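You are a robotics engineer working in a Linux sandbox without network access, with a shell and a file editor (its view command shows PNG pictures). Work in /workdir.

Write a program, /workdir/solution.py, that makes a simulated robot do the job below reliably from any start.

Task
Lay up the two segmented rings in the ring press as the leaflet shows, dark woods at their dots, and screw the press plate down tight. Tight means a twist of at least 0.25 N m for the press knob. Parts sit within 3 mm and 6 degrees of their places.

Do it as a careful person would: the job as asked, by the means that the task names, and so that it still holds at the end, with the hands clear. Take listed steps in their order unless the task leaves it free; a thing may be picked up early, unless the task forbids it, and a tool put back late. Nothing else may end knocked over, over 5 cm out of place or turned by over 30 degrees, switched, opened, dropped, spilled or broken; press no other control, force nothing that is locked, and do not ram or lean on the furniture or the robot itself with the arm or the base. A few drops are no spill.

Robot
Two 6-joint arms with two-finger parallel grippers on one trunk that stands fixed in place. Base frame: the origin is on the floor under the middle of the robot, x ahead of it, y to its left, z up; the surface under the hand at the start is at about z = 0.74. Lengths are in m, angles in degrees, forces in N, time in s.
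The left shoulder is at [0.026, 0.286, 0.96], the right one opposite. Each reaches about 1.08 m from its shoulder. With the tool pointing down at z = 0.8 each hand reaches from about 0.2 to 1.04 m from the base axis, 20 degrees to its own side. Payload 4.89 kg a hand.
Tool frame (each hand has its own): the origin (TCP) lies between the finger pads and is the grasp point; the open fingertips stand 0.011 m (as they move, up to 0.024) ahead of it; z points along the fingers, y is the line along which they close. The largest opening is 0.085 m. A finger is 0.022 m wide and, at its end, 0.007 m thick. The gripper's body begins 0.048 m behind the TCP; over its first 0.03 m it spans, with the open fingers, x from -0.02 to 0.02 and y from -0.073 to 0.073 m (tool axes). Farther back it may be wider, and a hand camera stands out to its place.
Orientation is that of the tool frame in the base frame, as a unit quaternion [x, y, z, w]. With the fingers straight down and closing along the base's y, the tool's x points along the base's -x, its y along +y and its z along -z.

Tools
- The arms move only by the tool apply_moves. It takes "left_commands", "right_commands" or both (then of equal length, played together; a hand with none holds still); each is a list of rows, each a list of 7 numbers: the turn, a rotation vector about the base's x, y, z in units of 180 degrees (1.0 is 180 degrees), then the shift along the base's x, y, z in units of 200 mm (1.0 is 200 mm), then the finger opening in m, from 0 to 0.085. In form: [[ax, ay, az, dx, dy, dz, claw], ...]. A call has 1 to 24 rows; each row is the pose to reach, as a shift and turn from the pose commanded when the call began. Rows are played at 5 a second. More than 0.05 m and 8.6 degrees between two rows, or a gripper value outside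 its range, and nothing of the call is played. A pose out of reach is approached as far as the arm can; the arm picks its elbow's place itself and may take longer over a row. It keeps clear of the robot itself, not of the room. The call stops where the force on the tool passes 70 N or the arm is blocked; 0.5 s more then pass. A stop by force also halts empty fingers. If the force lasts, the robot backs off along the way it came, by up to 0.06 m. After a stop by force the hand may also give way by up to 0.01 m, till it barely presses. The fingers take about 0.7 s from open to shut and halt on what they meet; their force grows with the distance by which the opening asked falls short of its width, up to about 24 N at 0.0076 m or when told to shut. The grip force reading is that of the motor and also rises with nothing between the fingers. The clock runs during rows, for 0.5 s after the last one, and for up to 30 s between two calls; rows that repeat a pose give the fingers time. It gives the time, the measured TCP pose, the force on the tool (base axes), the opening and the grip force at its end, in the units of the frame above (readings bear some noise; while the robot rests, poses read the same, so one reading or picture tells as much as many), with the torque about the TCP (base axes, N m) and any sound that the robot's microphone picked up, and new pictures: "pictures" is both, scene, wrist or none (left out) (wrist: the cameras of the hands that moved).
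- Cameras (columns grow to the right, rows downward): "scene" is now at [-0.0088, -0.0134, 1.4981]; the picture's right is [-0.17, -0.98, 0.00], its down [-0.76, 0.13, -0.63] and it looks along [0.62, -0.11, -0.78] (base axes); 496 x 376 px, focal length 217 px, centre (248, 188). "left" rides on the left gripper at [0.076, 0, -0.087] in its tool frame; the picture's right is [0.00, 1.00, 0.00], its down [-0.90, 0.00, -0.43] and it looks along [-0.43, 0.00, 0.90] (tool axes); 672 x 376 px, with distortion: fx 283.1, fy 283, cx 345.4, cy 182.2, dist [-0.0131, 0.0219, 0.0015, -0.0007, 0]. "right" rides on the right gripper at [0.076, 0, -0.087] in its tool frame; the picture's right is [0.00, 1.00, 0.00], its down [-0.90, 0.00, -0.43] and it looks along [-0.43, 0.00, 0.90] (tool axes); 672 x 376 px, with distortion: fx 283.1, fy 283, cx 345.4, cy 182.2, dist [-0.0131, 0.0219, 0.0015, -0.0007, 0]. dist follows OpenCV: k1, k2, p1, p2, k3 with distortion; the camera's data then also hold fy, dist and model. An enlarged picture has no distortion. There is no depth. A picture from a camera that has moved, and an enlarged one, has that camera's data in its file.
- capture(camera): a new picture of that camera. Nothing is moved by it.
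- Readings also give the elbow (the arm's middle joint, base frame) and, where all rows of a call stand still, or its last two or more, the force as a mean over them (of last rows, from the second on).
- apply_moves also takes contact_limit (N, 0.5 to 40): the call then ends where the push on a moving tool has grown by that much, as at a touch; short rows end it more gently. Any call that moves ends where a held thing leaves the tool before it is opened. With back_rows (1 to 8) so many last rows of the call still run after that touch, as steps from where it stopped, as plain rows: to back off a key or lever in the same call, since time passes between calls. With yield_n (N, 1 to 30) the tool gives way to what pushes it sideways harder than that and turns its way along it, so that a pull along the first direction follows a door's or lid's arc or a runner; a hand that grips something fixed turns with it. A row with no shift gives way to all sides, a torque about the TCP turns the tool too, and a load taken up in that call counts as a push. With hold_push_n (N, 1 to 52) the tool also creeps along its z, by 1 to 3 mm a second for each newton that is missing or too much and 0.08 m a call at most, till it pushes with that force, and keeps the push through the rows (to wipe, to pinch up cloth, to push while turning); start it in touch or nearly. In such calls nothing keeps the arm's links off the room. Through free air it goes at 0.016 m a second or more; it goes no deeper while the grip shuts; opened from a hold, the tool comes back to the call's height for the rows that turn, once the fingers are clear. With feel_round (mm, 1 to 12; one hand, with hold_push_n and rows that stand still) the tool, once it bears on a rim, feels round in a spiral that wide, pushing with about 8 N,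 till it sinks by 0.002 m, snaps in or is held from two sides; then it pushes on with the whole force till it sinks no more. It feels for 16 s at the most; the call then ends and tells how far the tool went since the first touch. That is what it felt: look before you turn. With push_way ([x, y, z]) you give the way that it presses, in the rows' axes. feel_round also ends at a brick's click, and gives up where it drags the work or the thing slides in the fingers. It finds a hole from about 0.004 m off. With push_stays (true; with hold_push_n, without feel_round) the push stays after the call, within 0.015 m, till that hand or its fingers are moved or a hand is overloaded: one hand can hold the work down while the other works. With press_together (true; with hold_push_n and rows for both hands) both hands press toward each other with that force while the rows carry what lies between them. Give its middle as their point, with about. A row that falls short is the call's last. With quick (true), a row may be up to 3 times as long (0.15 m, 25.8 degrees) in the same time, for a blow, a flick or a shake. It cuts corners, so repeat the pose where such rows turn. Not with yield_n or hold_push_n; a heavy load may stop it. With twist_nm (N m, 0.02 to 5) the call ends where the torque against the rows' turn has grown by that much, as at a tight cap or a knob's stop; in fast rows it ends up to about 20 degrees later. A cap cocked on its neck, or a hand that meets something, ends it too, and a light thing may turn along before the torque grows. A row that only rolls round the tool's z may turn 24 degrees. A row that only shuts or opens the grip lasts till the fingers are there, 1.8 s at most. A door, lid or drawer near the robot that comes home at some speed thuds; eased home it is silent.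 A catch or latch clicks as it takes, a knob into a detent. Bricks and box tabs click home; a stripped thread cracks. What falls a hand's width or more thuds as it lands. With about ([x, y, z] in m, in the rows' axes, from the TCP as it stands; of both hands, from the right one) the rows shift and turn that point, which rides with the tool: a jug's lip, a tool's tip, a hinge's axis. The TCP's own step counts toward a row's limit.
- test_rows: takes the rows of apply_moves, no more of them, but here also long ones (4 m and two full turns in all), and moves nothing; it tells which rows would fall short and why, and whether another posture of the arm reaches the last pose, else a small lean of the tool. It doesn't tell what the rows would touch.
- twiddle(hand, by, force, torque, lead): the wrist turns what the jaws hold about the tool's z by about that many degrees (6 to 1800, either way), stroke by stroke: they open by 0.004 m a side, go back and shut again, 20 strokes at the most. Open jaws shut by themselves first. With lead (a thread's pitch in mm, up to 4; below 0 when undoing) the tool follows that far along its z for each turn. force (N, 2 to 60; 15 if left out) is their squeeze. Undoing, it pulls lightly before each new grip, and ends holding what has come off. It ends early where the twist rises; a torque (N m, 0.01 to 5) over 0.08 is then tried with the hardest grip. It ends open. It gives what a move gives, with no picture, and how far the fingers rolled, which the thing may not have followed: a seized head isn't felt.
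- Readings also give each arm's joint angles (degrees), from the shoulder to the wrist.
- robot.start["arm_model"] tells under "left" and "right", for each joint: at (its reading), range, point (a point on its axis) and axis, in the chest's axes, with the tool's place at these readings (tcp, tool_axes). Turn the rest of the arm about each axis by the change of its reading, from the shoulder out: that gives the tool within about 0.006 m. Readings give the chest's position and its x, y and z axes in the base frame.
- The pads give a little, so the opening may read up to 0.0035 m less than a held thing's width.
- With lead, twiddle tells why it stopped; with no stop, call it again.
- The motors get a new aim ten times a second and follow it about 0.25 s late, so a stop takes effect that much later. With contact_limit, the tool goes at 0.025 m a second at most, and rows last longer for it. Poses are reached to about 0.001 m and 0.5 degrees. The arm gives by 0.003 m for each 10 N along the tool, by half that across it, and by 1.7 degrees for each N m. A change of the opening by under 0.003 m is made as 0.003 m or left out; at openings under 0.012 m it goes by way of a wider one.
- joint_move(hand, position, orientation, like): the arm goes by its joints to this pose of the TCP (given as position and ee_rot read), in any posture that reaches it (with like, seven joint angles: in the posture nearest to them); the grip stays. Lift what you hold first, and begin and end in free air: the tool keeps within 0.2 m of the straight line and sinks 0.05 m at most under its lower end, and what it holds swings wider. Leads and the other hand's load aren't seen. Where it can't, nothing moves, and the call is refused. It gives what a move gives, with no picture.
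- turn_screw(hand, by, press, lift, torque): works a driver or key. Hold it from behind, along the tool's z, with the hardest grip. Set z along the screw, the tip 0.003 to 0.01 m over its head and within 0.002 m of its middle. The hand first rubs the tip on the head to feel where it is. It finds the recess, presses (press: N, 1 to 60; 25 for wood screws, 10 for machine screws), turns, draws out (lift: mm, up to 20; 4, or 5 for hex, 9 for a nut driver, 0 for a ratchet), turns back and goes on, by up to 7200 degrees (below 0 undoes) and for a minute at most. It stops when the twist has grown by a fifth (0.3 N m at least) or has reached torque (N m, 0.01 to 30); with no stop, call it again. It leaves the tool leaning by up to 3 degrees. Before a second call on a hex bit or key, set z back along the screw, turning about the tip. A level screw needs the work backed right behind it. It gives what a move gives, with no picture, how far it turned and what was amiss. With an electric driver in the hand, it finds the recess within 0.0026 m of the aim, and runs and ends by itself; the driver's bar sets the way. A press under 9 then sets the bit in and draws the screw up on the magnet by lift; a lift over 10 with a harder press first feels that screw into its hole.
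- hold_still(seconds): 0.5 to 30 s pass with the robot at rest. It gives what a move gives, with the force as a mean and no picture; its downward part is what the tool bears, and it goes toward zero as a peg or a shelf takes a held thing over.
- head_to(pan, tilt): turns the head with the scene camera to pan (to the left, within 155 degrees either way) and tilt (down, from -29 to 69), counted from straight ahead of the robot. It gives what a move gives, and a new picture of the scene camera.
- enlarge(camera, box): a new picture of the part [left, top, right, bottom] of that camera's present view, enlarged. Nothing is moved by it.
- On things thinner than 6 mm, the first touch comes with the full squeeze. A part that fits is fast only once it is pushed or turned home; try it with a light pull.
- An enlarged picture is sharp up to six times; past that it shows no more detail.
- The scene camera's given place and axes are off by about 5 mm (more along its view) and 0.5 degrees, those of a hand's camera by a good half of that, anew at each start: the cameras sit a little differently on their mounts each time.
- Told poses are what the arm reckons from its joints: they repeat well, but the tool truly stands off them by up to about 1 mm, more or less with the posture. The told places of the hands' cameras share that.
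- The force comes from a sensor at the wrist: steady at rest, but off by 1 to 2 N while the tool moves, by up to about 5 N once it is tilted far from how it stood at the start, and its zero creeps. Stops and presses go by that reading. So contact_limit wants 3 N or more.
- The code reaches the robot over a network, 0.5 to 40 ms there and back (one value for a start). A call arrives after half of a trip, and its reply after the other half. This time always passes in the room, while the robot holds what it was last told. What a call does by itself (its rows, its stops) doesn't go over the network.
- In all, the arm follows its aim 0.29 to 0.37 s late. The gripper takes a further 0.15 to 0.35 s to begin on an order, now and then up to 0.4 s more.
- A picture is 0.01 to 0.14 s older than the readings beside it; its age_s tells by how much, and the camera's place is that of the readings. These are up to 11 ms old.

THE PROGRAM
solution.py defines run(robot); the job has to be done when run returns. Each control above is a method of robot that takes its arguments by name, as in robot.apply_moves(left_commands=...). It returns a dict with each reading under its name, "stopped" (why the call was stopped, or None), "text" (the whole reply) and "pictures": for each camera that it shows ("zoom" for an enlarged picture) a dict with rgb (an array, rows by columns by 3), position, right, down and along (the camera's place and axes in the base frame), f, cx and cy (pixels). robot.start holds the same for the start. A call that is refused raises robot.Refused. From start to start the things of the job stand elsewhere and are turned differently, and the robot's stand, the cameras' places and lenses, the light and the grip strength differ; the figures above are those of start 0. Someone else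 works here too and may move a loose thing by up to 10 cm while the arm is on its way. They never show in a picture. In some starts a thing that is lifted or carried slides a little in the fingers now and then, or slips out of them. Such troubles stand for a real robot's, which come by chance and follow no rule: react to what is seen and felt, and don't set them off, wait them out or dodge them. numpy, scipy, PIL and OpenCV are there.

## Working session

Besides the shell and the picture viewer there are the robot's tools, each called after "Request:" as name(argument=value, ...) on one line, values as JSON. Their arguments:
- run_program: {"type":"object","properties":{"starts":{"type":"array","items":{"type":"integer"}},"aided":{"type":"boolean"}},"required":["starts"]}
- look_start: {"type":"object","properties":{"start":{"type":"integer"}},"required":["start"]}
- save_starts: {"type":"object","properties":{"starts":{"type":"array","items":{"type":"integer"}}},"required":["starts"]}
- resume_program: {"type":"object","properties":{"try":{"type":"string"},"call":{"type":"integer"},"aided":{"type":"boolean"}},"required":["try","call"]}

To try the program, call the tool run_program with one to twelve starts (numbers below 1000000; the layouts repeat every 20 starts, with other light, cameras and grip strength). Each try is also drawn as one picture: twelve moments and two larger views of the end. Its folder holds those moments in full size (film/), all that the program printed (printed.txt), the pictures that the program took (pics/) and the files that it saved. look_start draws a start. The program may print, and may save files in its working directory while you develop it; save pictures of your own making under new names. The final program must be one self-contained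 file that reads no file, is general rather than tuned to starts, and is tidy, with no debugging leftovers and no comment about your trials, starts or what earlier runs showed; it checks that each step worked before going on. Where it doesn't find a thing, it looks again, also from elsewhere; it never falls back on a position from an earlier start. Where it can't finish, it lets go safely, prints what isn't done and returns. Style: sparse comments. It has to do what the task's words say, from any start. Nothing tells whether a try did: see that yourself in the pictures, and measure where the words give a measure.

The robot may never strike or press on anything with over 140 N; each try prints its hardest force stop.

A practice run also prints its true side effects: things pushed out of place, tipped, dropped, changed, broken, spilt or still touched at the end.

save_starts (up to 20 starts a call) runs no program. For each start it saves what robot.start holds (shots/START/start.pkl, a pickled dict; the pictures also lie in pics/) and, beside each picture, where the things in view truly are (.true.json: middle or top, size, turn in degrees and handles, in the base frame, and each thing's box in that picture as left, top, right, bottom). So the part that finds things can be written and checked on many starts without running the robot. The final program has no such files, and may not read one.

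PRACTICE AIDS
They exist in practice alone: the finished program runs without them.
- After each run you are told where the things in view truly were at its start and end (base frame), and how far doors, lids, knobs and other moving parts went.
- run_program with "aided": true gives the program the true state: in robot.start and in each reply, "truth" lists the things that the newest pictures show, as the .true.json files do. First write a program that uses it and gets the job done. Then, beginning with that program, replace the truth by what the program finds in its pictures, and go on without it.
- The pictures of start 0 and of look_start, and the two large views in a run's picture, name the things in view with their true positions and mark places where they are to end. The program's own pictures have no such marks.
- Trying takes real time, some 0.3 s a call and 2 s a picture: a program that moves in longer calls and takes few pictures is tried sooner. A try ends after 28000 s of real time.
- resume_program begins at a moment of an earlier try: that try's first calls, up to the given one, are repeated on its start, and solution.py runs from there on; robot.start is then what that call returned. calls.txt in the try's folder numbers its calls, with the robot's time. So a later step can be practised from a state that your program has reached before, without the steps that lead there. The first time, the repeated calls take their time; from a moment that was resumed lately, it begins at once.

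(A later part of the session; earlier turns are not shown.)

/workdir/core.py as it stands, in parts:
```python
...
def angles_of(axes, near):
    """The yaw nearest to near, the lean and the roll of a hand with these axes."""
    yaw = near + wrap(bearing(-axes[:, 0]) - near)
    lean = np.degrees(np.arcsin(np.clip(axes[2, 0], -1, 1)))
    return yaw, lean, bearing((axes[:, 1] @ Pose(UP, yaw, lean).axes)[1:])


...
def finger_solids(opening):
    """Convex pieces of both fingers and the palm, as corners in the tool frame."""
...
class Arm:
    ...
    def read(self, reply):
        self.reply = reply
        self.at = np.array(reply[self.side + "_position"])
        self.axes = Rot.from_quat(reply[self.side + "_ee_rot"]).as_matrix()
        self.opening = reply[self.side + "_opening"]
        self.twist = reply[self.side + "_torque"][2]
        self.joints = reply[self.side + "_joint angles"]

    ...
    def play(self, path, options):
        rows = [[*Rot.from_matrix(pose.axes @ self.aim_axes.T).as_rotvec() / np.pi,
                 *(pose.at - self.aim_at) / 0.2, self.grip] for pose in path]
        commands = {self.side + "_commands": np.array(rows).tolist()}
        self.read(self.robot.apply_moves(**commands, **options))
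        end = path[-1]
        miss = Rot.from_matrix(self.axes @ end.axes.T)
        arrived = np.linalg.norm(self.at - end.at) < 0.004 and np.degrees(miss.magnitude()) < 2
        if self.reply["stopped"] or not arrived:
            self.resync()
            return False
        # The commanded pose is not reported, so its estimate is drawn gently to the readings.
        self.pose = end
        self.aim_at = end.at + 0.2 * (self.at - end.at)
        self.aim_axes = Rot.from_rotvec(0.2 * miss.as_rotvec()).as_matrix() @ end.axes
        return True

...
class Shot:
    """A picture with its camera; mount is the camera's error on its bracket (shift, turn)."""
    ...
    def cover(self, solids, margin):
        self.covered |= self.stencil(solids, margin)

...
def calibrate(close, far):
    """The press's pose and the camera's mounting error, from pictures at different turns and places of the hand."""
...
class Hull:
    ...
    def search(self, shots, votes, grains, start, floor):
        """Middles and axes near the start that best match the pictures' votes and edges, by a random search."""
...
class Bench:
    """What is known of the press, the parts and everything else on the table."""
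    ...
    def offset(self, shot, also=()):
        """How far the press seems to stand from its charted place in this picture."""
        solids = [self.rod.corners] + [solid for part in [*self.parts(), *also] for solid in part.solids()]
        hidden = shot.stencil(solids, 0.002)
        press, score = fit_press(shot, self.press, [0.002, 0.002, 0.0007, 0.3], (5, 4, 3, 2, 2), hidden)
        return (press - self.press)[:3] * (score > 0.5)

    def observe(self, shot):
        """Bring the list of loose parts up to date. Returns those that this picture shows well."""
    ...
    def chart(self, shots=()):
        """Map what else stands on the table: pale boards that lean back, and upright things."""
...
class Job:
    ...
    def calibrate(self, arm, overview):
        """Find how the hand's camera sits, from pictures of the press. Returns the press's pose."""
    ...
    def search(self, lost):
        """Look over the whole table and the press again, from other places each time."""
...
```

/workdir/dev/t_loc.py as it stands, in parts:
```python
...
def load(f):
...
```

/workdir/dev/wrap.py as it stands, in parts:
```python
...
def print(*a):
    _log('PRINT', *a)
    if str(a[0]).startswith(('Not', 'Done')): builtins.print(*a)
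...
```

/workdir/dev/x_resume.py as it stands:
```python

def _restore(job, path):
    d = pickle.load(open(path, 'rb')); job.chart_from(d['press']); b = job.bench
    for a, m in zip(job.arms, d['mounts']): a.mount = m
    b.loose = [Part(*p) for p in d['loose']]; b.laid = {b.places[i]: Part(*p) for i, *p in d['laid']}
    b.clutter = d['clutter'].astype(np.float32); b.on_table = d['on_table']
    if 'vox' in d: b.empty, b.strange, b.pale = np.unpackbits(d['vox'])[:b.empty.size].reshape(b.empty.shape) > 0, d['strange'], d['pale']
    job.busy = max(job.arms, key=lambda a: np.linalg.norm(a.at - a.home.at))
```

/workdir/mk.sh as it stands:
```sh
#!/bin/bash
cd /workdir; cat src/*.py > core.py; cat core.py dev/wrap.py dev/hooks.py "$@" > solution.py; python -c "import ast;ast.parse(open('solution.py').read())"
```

```bash
cd /workdir; R=runs/039_start697; grep -n capture $R/calls.txt | awk '{print $1,$2}' | tail -60 | tr '\n' ';'; echo; ls $R/pics/*.png | tail -60 | xargs -n1 basename | tr '\n' ' '; echo; ls $R/pics/*.png | head -22 | xargs -n1 basename | tr '\n' ' '; cat dev/t_loc.py | head -40
```

```text
342:342 544.0;344:344 545.7;346:346 547.5;348:348 551.2;350:350 553.0;352:352 554.7;354:354 556.8;356:356 558.5;358:358 560.2;360:360 565.0;362:362 566.7;364:364 570.0;367:367 576.1;369:369 577.6;371:371 579.1;373:373 580.6;377:377 588.4;379:379 589.9;381:381 591.4;383:383 592.9;386:386 597.3;388:388 599.0;390:390 600.7;392:392 605.4;394:394 607.8;396:396 609.9;398:398 614.5;400:400 617.1;402:402 619.7;404:404 624.2;406:406 626.6;408:408 628.3;411:411 636.0;413:413 637.5;415:415 639.0;417:417 640.5;420:420 646.1;422:422 647.6;424:424 649.1;426:426 650.6;429:429 656.6;431:431 658.3;433:433 660.0;435:435 664.4;437:437 666.7;439:439 668.6;441:441 673.1;443:443 674.9;445:445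 676.6;447:447 681.2;449:449 682.9;451:451 684.6;454:454 693.3;456:456 694.8;458:458 696.4;460:460 697.9;463:463 704.0;473:473 720.2;475:475 721.9;477:477 723.6;
387_left.png 389_left.png 391_left.png 393_left.png 395_left.png 397_left.png 399_left.png 401_left.png 403_left.png 405_left.png 407_left.png 409_left.png 413_left.png 415_left.png 417_left.png 419_left.png 423_right.png 425_right.png 427_right.png 429_right.png 432_right.png 434_right.png 436_right.png 439_right.png 441_right.png 443_right.png 445_right.png 447_right.png 449_right.png 451_right.png 453_right.png 455_right.png 458_right.png 461_right.png 463_right.png 465_right.png 468_left.png 470_left.png 472_left.png 474_left.png 477_left.png 479_left.png 481_left.png 483_left.png 485_left.png 487_left.png 490_left.png 492_left.png 494_left.png 496_left.png 498_left.png 500_left.png 503_left.png 505_left.png 507_left.png 509_left.png 512_left.png 523_left.png 525_left.png 527_left.png 
000_left.png 000_right.png 000_scene.png 006_left.png 008_left.png 011_left.png 013_left.png 017_left.png 019_left.png 023_left.png 025_left.png 031_right.png 033_right.png 035_right.png 037_right.png 041_right.png 044_right.png 048_right.png 050_right.png 054_right.png 060_right.png 066_right.png import sys; sys.path[:0]=['/workdir','/workdir/dev']
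import core as S, pickle, numpy as np, time, cv2, os
np.set_printoptions(precision=1,suppress=True,linewidth=170)
def load(f):
    d=pickle.load(open(f,'rb')); b=S.Bench(d['press'])
    b.loose=[S.Part(*p) for p in d['loose']]; b.laid={b.places[i]:S.Part(*p) for i,*p in d['laid']}
    shots=[]
    for s in d['shots']:
        o=S.Shot.__new__(S.Shot); o.__dict__=dict(s); o.rgb=o.rgb.astype(np.float32); shots.append(o)
    T=d['truth']; T=T['things'] if isinstance(T,dict) else T
    c=[t for t in T if d['kind'] in t['name'] and 'spacer' not in t['name'] and all(np.linalg.norm(p.middle-t['centre'])>0.012 for p in b.parts() if p.kind==d['kind'])]
    t=min(c,key=lambda t:np.linalg.norm(np.array(t['centre'])-d['near'])) if c else None
    return b,shots,d['kind'],d['near'],t
def one(f):
    b,shots,kind,near,t=load(f); t0=time.process_time(); r=b.locate(shots,kind,near);  dt=time.process_time()-t0
    tt=t and (t['tilt'] if kind in('knob','plate') else min(t['tilt'],180-t['tilt']))
    ok=t is None or (r is not None and (np.linalg.norm(r.middle-t['centre'])<0.004 and abs(r.tilt-tt)<8))
    ims=[]
    for s in shots:
        c=s.project(np.array(t['centre']) if t else near); im=np.clip(s.rgb[:,:,::-1],0,255).astype(np.uint8); im=cv2.resize(im,None,fx=2,fy=2)
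        if r:
            for u in s.project(r.to_base(r.edges(s.at)[:,0])): cv2.circle(im,tuple((u*2+.5).round().astype(int).tolist()),1,(0,255,0),-1)
        ims.append(cv2.getRectSubPix(im,(260,260),tuple((2*c).tolist())))
    while len(ims)<3: ims.append(0*ims[0])
    return ok,f"{'ok ' if ok else 'BAD'} {f[5:]} {kind} z {t and t['centre'][2]} tilt {tt} | "+(f"err {(r.middle-t['centre'])*1000 if t else '?'} tilt {r.tilt:.0f} s {r.score:.2f}" if r else 'None')+f' {dt:.1f}s',np.hstack(ims)
if __name__=='__main__':
    from multiprocessing import Pool
    cv2.setNumThreads(0)
    R=Pool(os.cpu_count()).map(one,sys.argv[1:]); bad=[r[2] for r in R if not r[0]][:10]
    for r in R:
        if not r[0] or len(R)<12 or os.environ.get('V'): print(r[1])
    print(sum(r[0] for r in R),'of',len(R))
    if bad:
        if len(bad)%2: bad.append(0*bad[0])
        cv2.imwrite('/tmp/a.png',np.vstack([np.hstack(bad[i:i+2]) for i in range(0,len(bad),2)]))
```

```bash
cd /workdir; R=runs/039_start697; ls $R/pics/*.png | tail -86 | head -30 | xargs -n1 basename | tr '\n' ' '; awk '$1>=292 && $1<=346{printf "%s:%s:%s ",$1,$2,substr($4,1,3)}' $R/calls.txt; python - <<'E'
import cv2,glob,numpy as np
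fs=sorted(glob.glob('/workdir/runs/039_start697/pics/*.png'))[-74:-54]
ims=[]
for f in fs:
    im=cv2.resize(cv2.imread(f),(336,188)); cv2.putText(im,f[-13:-4],(3,14),0,0.5,(0,255,255),1); ims.append(im)
cv2.imwrite('/tmp/a.png',np.vstack([np.hstack(ims[i:i+4]) for i in range(0,20,4)]))
E
```

```text
261_left.png 266_left.png 269_left.png 275_left.png 280_left.png 283_left.png 289_left.png 294_left.png 297_left.png 304_left.png 309_left.png 312_left.png 317_left.png 323_left.png 327_left.png 329_left.png 331_left.png 334_left.png 340_left.png 345_left.png 349_right.png 354_right.png 360_right.png 364_left.png 370_left.png 377_left.png 387_left.png 389_left.png 391_left.png 393_left.png 292:451.0:app 293:451.0:cap 294:451.9:app 295:453.8:app 296:455.6:app 297:459.2:app 298:459.3:cap 299:460.1:app 300:463.3:app 301:464.5:app 302:465.4:app 303:465.4:cap 304:469.1:app 305:470.6:app 306:473.9:app 307:473.9:cap 308:474.8:app 309:476.8:app 310:478.6:app 311:482.1:app 312:482.1:cap 313:483.0:app 314:484.6:app 315:485.9:app 316:486.7:app 317:486.8:cap 318:490.5:app 319:492.0:app 320:496.2:app 321:496.3:cap 322:497.2:app 323:499.1:app 324:500.6:app 325:505.6:app 326:506.8:app 327:506.9:cap 328:507.8:app 329:509.0:app 330:513.2:app 331:514.2:app 332:515.3:app 333:515.4:cap 334:516.2:app 335:517.5:app 336:534.7:app 337:535.6:app 338:536.8:app 339:538.5:app 340:540.1:app 341:544.0:app 342:544.0:cap 343:545.7:app 344:545.7:cap 345:547.4:app 346:547.5:cap 
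```

View /tmp/a.png

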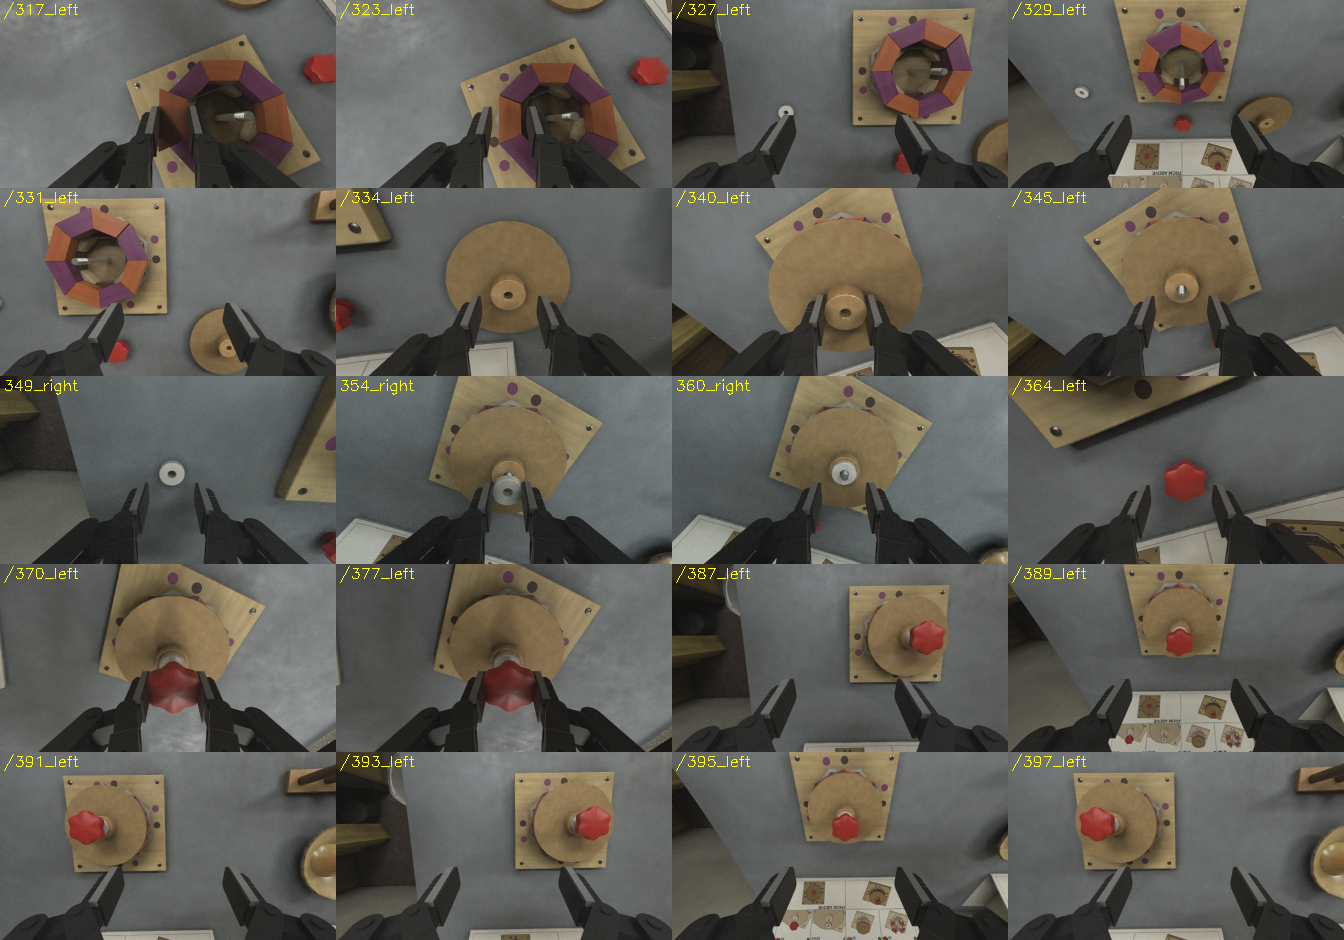

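```bash
cd /workdir; cat > dev/rebuild.py <<'E'
import sys; sys.path[:0]=['/workdir']
import core as S, numpy as np, glob, json, cv2, pickle
np.set_printoptions(precision=4,suppress=True,linewidth=170)
def pic(f):
    d=json.load(open(f[:-4]+'.json')); d['rgb']=cv2.imread(f)[:,:,::-1].copy(); return d
def shot(f, mount=np.zeros(6), opening=S.WIDE):
    d=pic(f); s=S.Shot(d,mount)
    cam=np.c_[[0,1,0],[-np.cos(np.radians(S.LENS_TILT)),0,-np.sin(np.radians(S.LENS_TILT))],[-np.sin(np.radians(S.LENS_TILT)),0,np.cos(np.radians(S.LENS_TILT))]]
    axes=s.told_axes@cam.T; at=s.told_at-axes@S.LENS; s.hand=(at,axes)
    s.cover([at+solid@axes.T for solid in S.finger_solids(opening)],0.002); return s
def rebuild(run):
    fs=[f for f in sorted(glob.glob(run+'/pics/*.png')) if '000_' not in f]
    presses,mounts,over=[],[],[]
    for side in ('left','right'):
        own=[f for f in fs if side in f][:8]
        far=[shot(f,opening=0.0) for f in own[:4]]; close=[shot(f) for f in own[4:]]
        p,m,s=S.calibrate(close,far); presses.append(p); mounts.append(m); over+=far
    b=S.Bench(np.mean(presses,0))
    for s in over: b.observe(s)
    b.chart(over)
    return b,mounts
def dump(b,mounts,path):
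    pickle.dump(dict(press=b.press,mounts=mounts,loose=[(p.kind,p.at,p.axes,p.score) for p in b.loose],laid=[(b.places.index(k),p.kind,p.at,p.axes,p.score) for k,p in b.laid.items()],
      clutter=b.clutter.astype(np.float16),on_table=b.on_table,vox=np.packbits(b.empty),strange=b.strange,pale=b.pale),open(path,'wb'))
E
cat > /tmp/t.py <<'E'
import sys; sys.path[:0]=['/workdir/dev']
from rebuild import *
R='/workdir/runs/039_start697'
b,m=rebuild(R); print(b.press,m,len(b.loose))
b.loose=[p for p in b.loose if p.kind=='knob']; b.laid={p:p for p in b.places[:-1]}
print(b.loose[0].at,b.loose[0].yaw)
dump(b,m,'/workdir/dev/s697.pkl')
ims=[]
for n in ('364','370','377'):
    s=shot(f'{R}/pics/{n}_left.png',m[0],0.0415); print(n,s.hand[0],S.angles_of(s.hand[1],0), b.offset(s))
    ims.append(cv2.resize(s.rgb[120:330,250:450,::-1].astype(np.uint8),None,fx=2,fy=2))
cv2.imwrite('/tmp/a.png',np.hstack(ims))
E
python /tmp/t.py
cat > dev/x_697.py <<'E'

def _gb(job):
    _restore(job, '/workdir/dev/s697.pkl')
Job.get_bearings = _gb
STEPS_ALLOWED = 14
E
./mk.sh dev/x_resume.py dev/x_697.py
```

```text
[ 0.6207 -0.0055  0.7578  0.0493] [array([-0.0027, -0.0008,  0.0008, -0.0028,  0.0081,  0.0105]), array([ 0.0012,  0.0004, -0.    ,  0.0034,  0.0009, -0.0043])] 19
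[ 0.7933 -0.004   0.7398] -19.482272520811193
364 [ 0.7933 -0.0038  0.8006] (np.float64(-19.60079466297293), np.float64(0.10935267080061405), np.float64(0.09731736426453738)) [0.0002 0.0002 0.    ]
370 [ 0.6209 -0.0059  0.88  ] (np.float64(112.90426115621915), np.float64(0.4377565900269553), np.float64(-0.02569220402301423)) [-0.0001  0.0005 -0.0003]
377 [ 0.6192 -0.0062  0.8804] (np.float64(113.38242070401577), np.float64(-0.039478872509839495), np.float64(0.1478808071537026)) [ 0.0001  0.0006 -0.0003]
```

View /tmp/a.png

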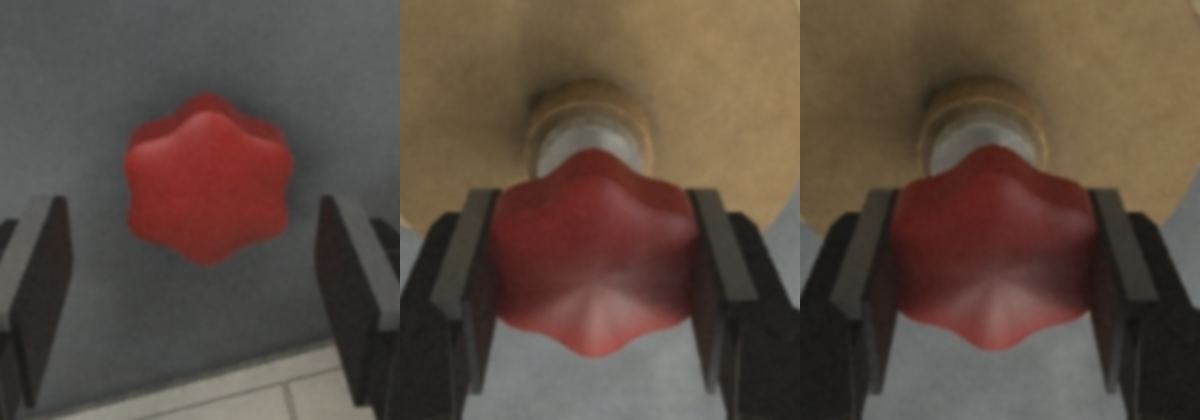

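Request:
resume_program(try="runs/039_start697", call=320)

```text
start 697: the program ran to its end; ended at 836 s after 101 calls; force stops 2, the hardest at 109 N; side effects: none; picture: runs/040_start697/film.png
truly, at the start (base frame, m): walnut segment middle [0.447, -0.056, 0.75], turned -175.0 degrees; walnut segment middle [0.632, -0.232, 0.75], turned 2.0 degrees; walnut segment middle [0.645, 0.262, 0.75], turned 78.0 degrees; walnut segment middle [0.573, -0.222, 0.75], turned -168.0 degrees; maple segment middle [0.509, 0.2, 0.75], turned 3.0 degrees; maple segment middle [0.625, 0.331, 0.75], turned 177.0 degrees; maple segment middle [0.494, -0.269, 0.75], turned -131.0 degrees; maple segment middle [0.454, 0.372, 0.75], turned -177.0 degrees; purpleheart segment middle [0.618, 0.179, 0.75], turned -33.0 degrees; purpleheart segment middle [0.651, -0.158, 0.75], turned -3.0 degrees; purpleheart segment middle [0.513, -0.174, 0.75], turned -20.0 degrees; purpleheart segment middle [0.711, -0.292, 0.75], turned -10.0 degrees; cherry segment middle [0.488, 0.074, 0.75], turned 174.0 degrees; cherry segment middle [0.696, -0.136, 0.75], turned -6.0 degrees; cherry segment middle [0.786, 0.08, 0.75], turned 154.0 degrees; cherry segment middle [0.736, 0.33, 0.75], turned 33.0 degrees
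truly, at the end (base frame, m): walnut segment middle [0.571, -0.005, 0.768], turned 180.0 degrees; walnut segment middle [0.62, -0.055, 0.768], turned -90.0 degrees; maple segment middle [0.586, -0.039, 0.768], turned -135.0 degrees; purpleheart segment middle [0.569, -0.027, 0.788], turned -158.0 degrees; purpleheart segment middle [0.641, -0.057, 0.788], turned -68.0 degrees; cherry segment middle [0.569, 0.015, 0.788], turned 157.0 degrees; cherry segment middle [0.599, -0.057, 0.788], turned -113.0 degrees; cherry segment middle [0.671, -0.026, 0.788], turned -23.0 degrees; press plate middle [0.621, -0.005, 0.813], turned -109.0 degrees; nylon washer middle [0.62, -0.005, 0.832], turned 25.0 degrees; press knob middle [0.62, -0.005, 0.849], turned -25.0 degrees; walnut spacer middle [0.535, 0.425, 0.786], turned -90.0 degrees; walnut spacer middle [0.535, 0.475, 0.786], turned -90.0 degrees; walnut spacer middle [0.535, 0.375, 0.786], turned -90.0 degrees; walnut spacer middle [0.535, 0.525, 0.786], turned -90.0 degrees; peg board middle [0.535, 0.45, 0.754], turned -90.0 degrees
Done: both rings are laid up and the press plate is screwed down tight.
```

```bash
cd /workdir; sed -E "s/'(left|right)_commands'/c/; s/apply_moves//" runs/040_start697/log.txt | cut -c1-420 | head -70
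```

```text
[0 0s] TAKE left knob [793.3  -4.  739.8] yaw -19.5 tilt 0.0 s 0.93 cost 0.0 lean 0 yaw -19 open 0.056 -> knob [620.7  -5.5 835.8] yaw 113.2 tilt 0.0 s 0.00
[1 497s]   .  {c: 2} [ 0.7929 -0.0039  0.8011] F [-0.3 -0.3 -0.2] T 0.0 o 0.0557 | None | 
[3 498s]   .  {c: 1} [ 0.7938 -0.0017  0.8021] F [-0.2 -0.5 -0.2] T -0.01 o 0.0557 | None | 
[4 500s]   .  {c: 1, 'contact_limit': 5.0} [ 0.7942 -0.0018  0.7698] F [ 0.  -0.2  0.2] T 0.02 o 0.0557 | None | 
[5 502s]   .  {c: 1} [ 0.7942 -0.0018  0.77  ] F [-0.3 -0.5  0.2] T 0.02 o 0.0417 | None | 
[6 507s]   .  {c: 20} [ 0.6305 -0.0047  0.8899] F [ 0.3 -0.4 -0.8] T 0.01 o 0.0417 | None | 
[7 508s]   .  {c: 3} [ 0.6207 -0.0053  0.8816] F [ 0.2 -0.4  0.1] T 0.01 o 0.0417 | None | 
[8 508s] held before [ 0.5  0.  30.2]
[8 508s] held knob [622.3  -4.4 851.2] yaw 113.2 tilt 0.5 s 1.00 tool [-0.3 -1.8 30.4] 
[8 508s] press [-0.   0.6 -0.3] 0.16 score 0.98
[9 509s]   .  {c: 1} [ 0.6189 -0.0062  0.8814] F [-0.4 -0.3 -0.2] T 0.0 o 0.0417 | None | 
[10 510s]   .  {c: 2, 'contact_limit': 6.0} [ 0.621  -0.0049  0.874 ] F [ 3.3 -0.7 -0.5] T 0.0 o 0.0417 | stopped in row 2 (left hand): the force on the tool changed by as much as was asked; the commanded pose now lies on the row's line, as far along as the tool got | stopped in row 2 (left hand): the force on the tool changed by as much as was asked; the commanded pose now lies on the row's line, as far along as the
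[11 515s]   .  {c: 3, 'hold_push_n': 6, 'feel_round': 4, 'push_way': [0, 0, -1]} [ 0.621  -0.0049  0.874 ] F [ 0.5 -0.7  0.6] T 0.0 o 0.0417 | stopped in row 3 (left hand): it sank and bears again, or is held from two sides; the commanded pose is now the measured one | the left tool went since the first touch: [0.0, 0.0001, 0.0] / stopped in row 3 (left hand): it sank and bears again, or is held from two sides; the c
[12 516s]   .  {c: 1} [ 0.621  -0.0046  0.8811] F [-0.4 -0.4 -0.8] T -0.01 o 0.0417 | None | 
[13 517s]   .  {c: 2} [ 0.619  -0.0058  0.8811] F [-0.2 -0.2 -0.4] T 0.0 o 0.0417 | None | 
[14 517s] held before [-0.3 -1.8 30.4]
[14 517s] held knob [620.6  -5.2 850.1] yaw 111.1 tilt 0.8 s 0.95 tool [ 0.1 -1.7 31. ] 
[14 517s] press [-0.2  0.6 -0.2] 0.18 score 0.98
[15 518s]   .  {c: 1} [ 0.619  -0.0058  0.882 ] F [-0.1  0.1 -0.8] T -0.02 o 0.0417 | None | 
[16 519s]   .  {c: 2, 'contact_limit': 6.0} [ 0.6209 -0.0053  0.876 ] F [ 3.3 -0.1 -0.6] T -0.01 o 0.042 | stopped in row 2 (left hand): the force on the tool changed by as much as was asked; the commanded pose now lies on the row's line, as far along as the tool got | stopped in row 2 (left hand): the force on the tool changed by as much as was asked; the commanded pose now lies on the row's line, as far along as th
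[17 537s]   .  {c: 3, 'hold_push_n': 6, 'feel_round': 4, 'push_way': [0, 0, -1]} [ 0.6212 -0.0054  0.8756] F [-7.8  7.1  5.8] T 0.01 o 0.042 | None | the left tool went since the first touch: [0.0003, -0.0001, -0.0004]
[18 538s]   .  {c: 1} [ 0.6225 -0.0076  0.8789] F [-0.7 -0.1 -0.5] T 0.0 o 0.042 | None | 
[19 539s]   .  {c: 2} [ 0.621  -0.0082  0.88  ] F [ 0.   0.2 -0.6] T 0.01 o 0.042 | None | 
[20 539s] held before [ 0.1 -1.7 31. ]
[20 539s] held knob [623.   -7.7 847.9] yaw 115.4 tilt 1.6 s 0.95 tool [ 0.9 -1.9 32.1] 
[20 539s] press [-0.2  0.6 -0.4] 0.16 score 0.98
[21 540s]   .  {c: 1} [ 0.6195 -0.0078  0.8808] F [ 0.2 -0.5 -0.8] T 0.01 o 0.042 | None | 
[22 541s]   .  {c: 2, 'contact_limit': 6.0} [ 0.6212 -0.0057  0.8767] F [1.9 1.8 0.4] T 0.03 o 0.042 | stopped in row 2 (left hand): the force on the tool changed by as much as was asked; the commanded pose now lies on the row's line, as far along as the tool got | stopped in row 2 (left hand): the force on the tool changed by as much as was asked; the commanded pose now lies on the row's line, as far along as the to
[23 558s]   .  {c: 3, 'hold_push_n': 6, 'feel_round': 4, 'push_way': [0, 0, -1]} [ 0.6212 -0.0058  0.8764] F [-1.3  0.5  0.8] T -0.04 o 0.042 | stopped in row 3 (left hand): it sank and bears again, or is held from two sides; the commanded pose is now the measured one | the left tool went since the first touch: [0.0, -0.0001, -0.0003] / stopped in row 3 (left hand): it sank and bears again, or is held from two sides;
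[24 558s]   .  {c: 1} [ 0.6212 -0.0058  0.8764] F [  1.5  -1.6 -13.2] T -0.04 o 0.042 | None | 
[24 558s] PRINT Trying again: the knob did not go over the rod
[25 560s]   .  {c: 20} [ 0.6212 -0.005   0.8779] F [ 8.  -0.2 -5.1] T -0.04 o 0.042 | stopped in row 3 (left hand): the force on the tool passed its limit at 109 N (the readings are from after the stop); the commanded pose is now the measured one | stops so far: 1, the hardest at 109 N / stopped in row 3 (left hand): the force on the tool passed its limit at 109 N (the readings are from after the stop); the commanded
[26 561s]   .  {c: 20} [ 0.6205 -0.0046  0.8945] F [ 1.3 -0.8  0.2] T 0.02 o 0.0308 | stopped in row 3 (left hand): the force on the tool passed its limit at 99 N (the readings are from after the stop); the commanded pose is now the measured one | stops so far: 2, the hardest at 109 N / stopped in row 3 (left hand): the force on the tool passed its limit at 99 N (the readings are from after the stop); the commanded p
[27 565s]   .  {c: 20} [ 0.4396 -0.0037  0.7955] F [ 0.  -0.5  0. ] T 0.01 o 0.0 | None | stops so far: 2, the hardest at 109 N
[28 567s]   .  {c: 2} [ 0.4398 -0.0035  0.8455] F [ 0.  -0.3 -0.4] T -0.01 o 0.0423 | None | stops so far: 2, the hardest at 109 N
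[28 567s] PRINT Trying again: a knob slipped out
[29 569s]   .  {c: 1} [ 0.4398 -0.0034  0.8455] F [ 0.1 -0.5 -0.5] T -0.01 o 0.0851 | None | stops so far: 2, the hardest at 109 N
[30 571s]   .  {c: 7} [ 0.4845 -0.1181  0.8565] F [-0.7  0.4  0.9] T 0.01 o 0.0851 | None | stops so far: 2, the hardest at 109 N
[32 572s]   .  {c: 5} [ 0.4181 -0.0049  0.8907] F [ 0.5 -0.4 -0.7] T 0.01 o 0.0851 | None | stops so far: 2, the hardest at 109 N
[34 574s]   .  {c: 5} [0.4845 0.1077 0.8567] F [-0.9 -0.3  0.5] T -0.01 o 0.0851 | None | stops so far: 2, the hardest at 109 N
[35 574s] RETRIEVED knob knob [559.1 -26.6 810.5] yaw 22.4 tilt 137.6 s 0.22
[36 581s]   .  {c: 8} [ 0.4933 -0.1368  0.8746] F [-0.6  0.9  0.5] T 0.02 o 0.0851 | None | stops so far: 2, the hardest at 109 N
[38 583s]   .  {c: 5} [ 0.5372 -0.014   0.9084] F [-0.6 -1.2 -0.9] T 0.01 o 0.0851 | None | stops so far: 2, the hardest at 109 N
[40 585s]   .  {c: 7} [0.5824 0.0809 0.8815] F [-0.5 -0.3  0.4] T 0.0 o 0.0851 | None | stops so far: 2, the hardest at 109 N
[41 585s] RETRIEVED knob knob [590.7 -20.7 853.9] yaw 35.9 tilt 86.4 s 0.29
[41 585s] retrieved knob False ; loose 
[42 591s]   .  {c: 1} [0.5826 0.0798 0.8813] F [-0.3  0.   0.4] T 0.0 o 0.0 | None | stops so far: 2, the hardest at 109 N
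[43 593s]   .  {c: 6} [0.4484 0.1645 0.9383] F [ 0.1 -0.2  1.3] T -0.02 o 0.0 | None | stops so far: 2, the hardest at 109 N
[45 595s]   .  {c: 4} [0.5574 0.1644 0.9468] F [-1.   0.3  0.5] T 0.01 o 0.0 | None | stops so far: 2, the hardest at 109 N
[47 596s]   .  {c: 4} [0.6719 0.1644 0.9571] F [-0.9  0.1  0.2] T -0.01 o 0.0 | None | stops so far: 2, the hardest at 109 N
[49 598s]   .  {c: 4} [0.7735 0.1648 0.9788] F [-0.4 -0.8 -1. ] T 0.02 o 0.0 | None | stops so far: 2, the hardest at 109 N
[50 598s] loose 
[51 602s]   .  {c: 13} [0.4197 0.4498 1.0997] F [ 0.1 -0.4 -0.3] T -0.01 o 0.0 | None | stops so far: 2, the hardest at 109 N
[52 603s]   .  {c: 1} [ 0.4198 -0.4499  1.1   ] F [ 0.  -0.2  0. ] T -0.01 o 0.0 | None | stops so far: 2, the hardest at 109 N
[53 605s]   .  {c: 9} [ 0.4488 -0.1753  0.9381] F [-0.3 -0.4 -0.2] T -0.03 o 0.0 | None | stops so far: 2, the hardest at 109 N
[55 607s]   .  {c: 4} [ 0.5568 -0.176   0.9469] F [-0.3 -0.2 -0.3] T -0.03 o 0.0 | None | stops so far: 2, the hardest at 109 N
[57 608s]   .  {c: 4} [ 0.6722 -0.1762  0.957 ] F [-0.1  0.  -0.4] T 0.01 o 0.0 | None | stops so far: 2, the hardest at 109 N
[59 610s]   .  {c: 4} [ 0.7731 -0.1754  0.9787] F [-0.1 -0.1 -0.3] T 0.02 o 0.0 | None | stops so far: 2, the hardest at 109 N
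[60 610s] loose 
[61 612s]   .  {c: 1} [ 0.773  -0.1755  0.9787] F [-0.1  0.1 -0.3] T 0.01 o 0.0848 | None | stops so far: 2, the hardest at 109 N
[62 615s]   .  {c: 11} [ 0.4008 -0.1209  0.8567] F [ 0.9 -0.6 -0.2] T 0.0 o 0.0848 | None | stops so far: 2, the hardest at 109 N
[64 616s]   .  {c: 5} [0.4222 0.0081 0.89  ] F [ 0.5 -0.1  0. ] T 0.02 o 0.0848 | None | stops so far: 2, the hardest at 109 N
[66 618s]   .  {c: 5} [0.5465 0.0518 0.8563] F [ 0.1 -0.6 -0.1] T -0.02 o 0.0848 | None | stops so far: 2, the hardest at 109 N
[67 618s] RETRIEVED knob knob [567.6  30.8 797.8] yaw 167.7 tilt 0.0 s 0.23
[68 625s]   .  {c: 8} [ 0.6313 -0.0724  0.9141] F [-0.2  0.2  0. ] T 0.01 o 0.0848 | None | stops so far: 2, the hardest at 109 N
[70 627s]   .  {c: 5} [0.5464 0.0275 0.9482] F [ 1.1  0.  -0.3] T 0.02 o 0.0848 | None | stops so far: 2, the hardest at 109 N
[72 629s]   .  {c: 5} [0.5922 0.1492 0.9141] F [-0.1 -0.7 -0.1] T -0.02 o 0.0848 | None | stops so far: 2, the hardest at 109 N
[73 629s] RETRIEVED knob knob [620.3  -5.7 843.6] yaw 115.4 tilt 0.0 s 0.76
[73 629s] retrieved knob True ; loose kno0.76
[73 629s] TAKE left knob [620.3  -5.7 843.6] yaw 115.4 tilt 0.0 s 0.76 cost 0.8 lean 0 yaw 115 open 0.056 -> knob [620.7  -5.5 835.8] yaw 113.2 tilt 0.0 s 0.00
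```

```bash
cd /workdir; cat > /tmp/t2.py <<'E'
import glob,re,numpy as np,pickle
np.set_printoptions(precision=1,suppress=True,linewidth=200)
for f in sorted(glob.glob('/workdir/runs/03[348]_*/log.txt')+glob.glob('/workdir/runs/02[3-8]_*/log.txt')+glob.glob('/workdir/runs/040*/log.txt')):
    L=open(f).read().splitlines(); side=None
    for i,l in enumerate(L):
        m=re.search(r'held (knob|washer|plate) .* yaw (\S+) .* s ([\d.]+) tool \[(.*?)\]',l)
        if not m: continue
        out=[];aim=None
        for k in L[i+1:i+8]:
            p=re.search(r"apply_moves \{'(\w)\w+': \d+(.*?)\} \[(.*?)\] F \[(.*?)\].*?\| (None|stopped)",k)
            if 'held' in k[:25] or 'let go' in k: break
            if not p: continue
            at=np.array(p[3].split(),float)*1000
            if aim is None: aim=at; side=p[1]; continue
            out.append(('feel' if 'feel' in p[2] else 'push' if 'push' in p[2] else 'cl' if 'contact' in p[2] else 'mv')+('*' if p[5]!='None' else '')+str(at-aim))
            if 'push' in out[-1]: break
        import sys
        if m[1] in sys.argv[1:]: print(f[14:26],side,m[1],'tool',np.array(m[4].split(),float),' '.join(out))
E
python /tmp/t2.py knob | cut -c1-170; python /tmp/t2.py washer plate | grep -E "feel" | cut -c1-170;  python /tmp/t2.py washer plate | wc -l
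```

```text
023_start18/ r knob tool [ 1.5  0.2 30.3] cl*[ 0.6 -0.3 -8.2] push[ 1.1 -0.4 -8.9]
025_start17/ l knob tool [-0.4 -0.3 30.5] cl*[ 0.8  0.1 -8.6] push[ 0.8  0.2 -9.2]
026_start20/ l knob tool [-0.5 -0.4 30.6] cl*[ 1.  -1.3 -8.1] push[ 0.   0.9 -9.1]
027_start16/ l knob tool [ 0.1 -0.3 29.7] cl*[ 1.2  0.4 -7.9] push[-0.2  2.2 -8.6]
028_start121 r knob tool [-1.2  0.1 29.6] cl*[ 0.2 -0.3 -6.8] feel[ 0.5 -0.6 -8.3] push[-1.7 -0.5 -8.7]
028_start124 r knob tool [-1.9  0.  30. ] cl*[ 0.3 -0.1 -8.1] push[-3.2  0.3 -8.6]
028_start126 r knob tool [-0.8  1.1 29.4] cl*[ 0.  -0.5 -8.3] push[-1.8 -0.4 -8.9]
028_start127 l knob tool [ 0.4 -0.8 30.1] cl*[ 0.4 -0.2 -7.7] push[-0.3  0.4 -8.2]
033_start122 l knob tool [ 0.3 -0.3 30.1] cl*[ 0.  -0.3 -8.8] push[-0.9  0.5 -9.2]
033_start125 r knob tool [-1.5  1.  29.6] cl*[-0.2  0.  -7.9] push[-2.4  0.5 -8.7]
033_start128 l knob tool [-0.1 -0.  30. ] cl*[ 0.3 -1.2 -7.6] push[-1.  -0.1 -8.3]
033_start129 r knob tool [-1.2  0.7 29.9] cl*[-0.3 -0.4 -7.7] push[-2.3  0.2 -8.4]
033_start240 r knob tool [ 1.   0.8 30. ] cl*[ 0.2 -1.1 -7.6] push[-0.2 -1.1 -8.2]
034_start203 l knob tool [ 0.5 -0.1 30.2] cl*[ 1.3 -1.3 -7. ] feel*[ 0.5 -0.4 -7.9] push[-0.4  1.5 -8.4]
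034_start211 l knob tool [ 0.2 -0.3 29.9] cl*[ 0.5  0.6 -8. ] push[ 0.4  0.4 -8.6]
034_start216 l knob tool [ 1.1 -0.9 29.9] cl*[ 0.7 -0.8 -7.5] push[ 0.6 -0.9 -8. ]
038_start468 l knob tool [ 0.4 -0.7 30.3] cl*[ 0.7 -0.4 -7.9] push[-0.4  0.8 -8.6]
038_start573 l knob tool [ 0.8 -0.4 30.6] cl*[ 1.   0.  -8.2] push[ 0.3  0.4 -8.7]
040_start697 l knob tool [-0.3 -1.8 30.4] cl*[ 2.1  1.3 -7.4] feel*[ 2.1  1.3 -7.4] mv[ 2.1  1.6 -0.3] mv[ 0.1  0.4 -0.3]
040_start697 l knob tool [ 0.1 -1.7 31. ] cl*[ 1.9  0.5 -6. ] feel[ 2.2  0.4 -6.4] mv[ 3.5 -1.8 -3.1] mv[ 2.  -2.4 -2. ]
040_start697 l knob tool [ 0.9 -1.9 32.1] cl*[ 1.7  2.1 -4.1] feel*[ 1.7  2.  -4.4] mv[ 1.7  2.  -4.4] mv*[ 1.7  2.8 -2.9]
040_start697 l knob tool [-0.3 -1.8 33.8] cl*[ 1.4  2.1 -7.6] push[ 1.   2.5 -8.1]
34
```

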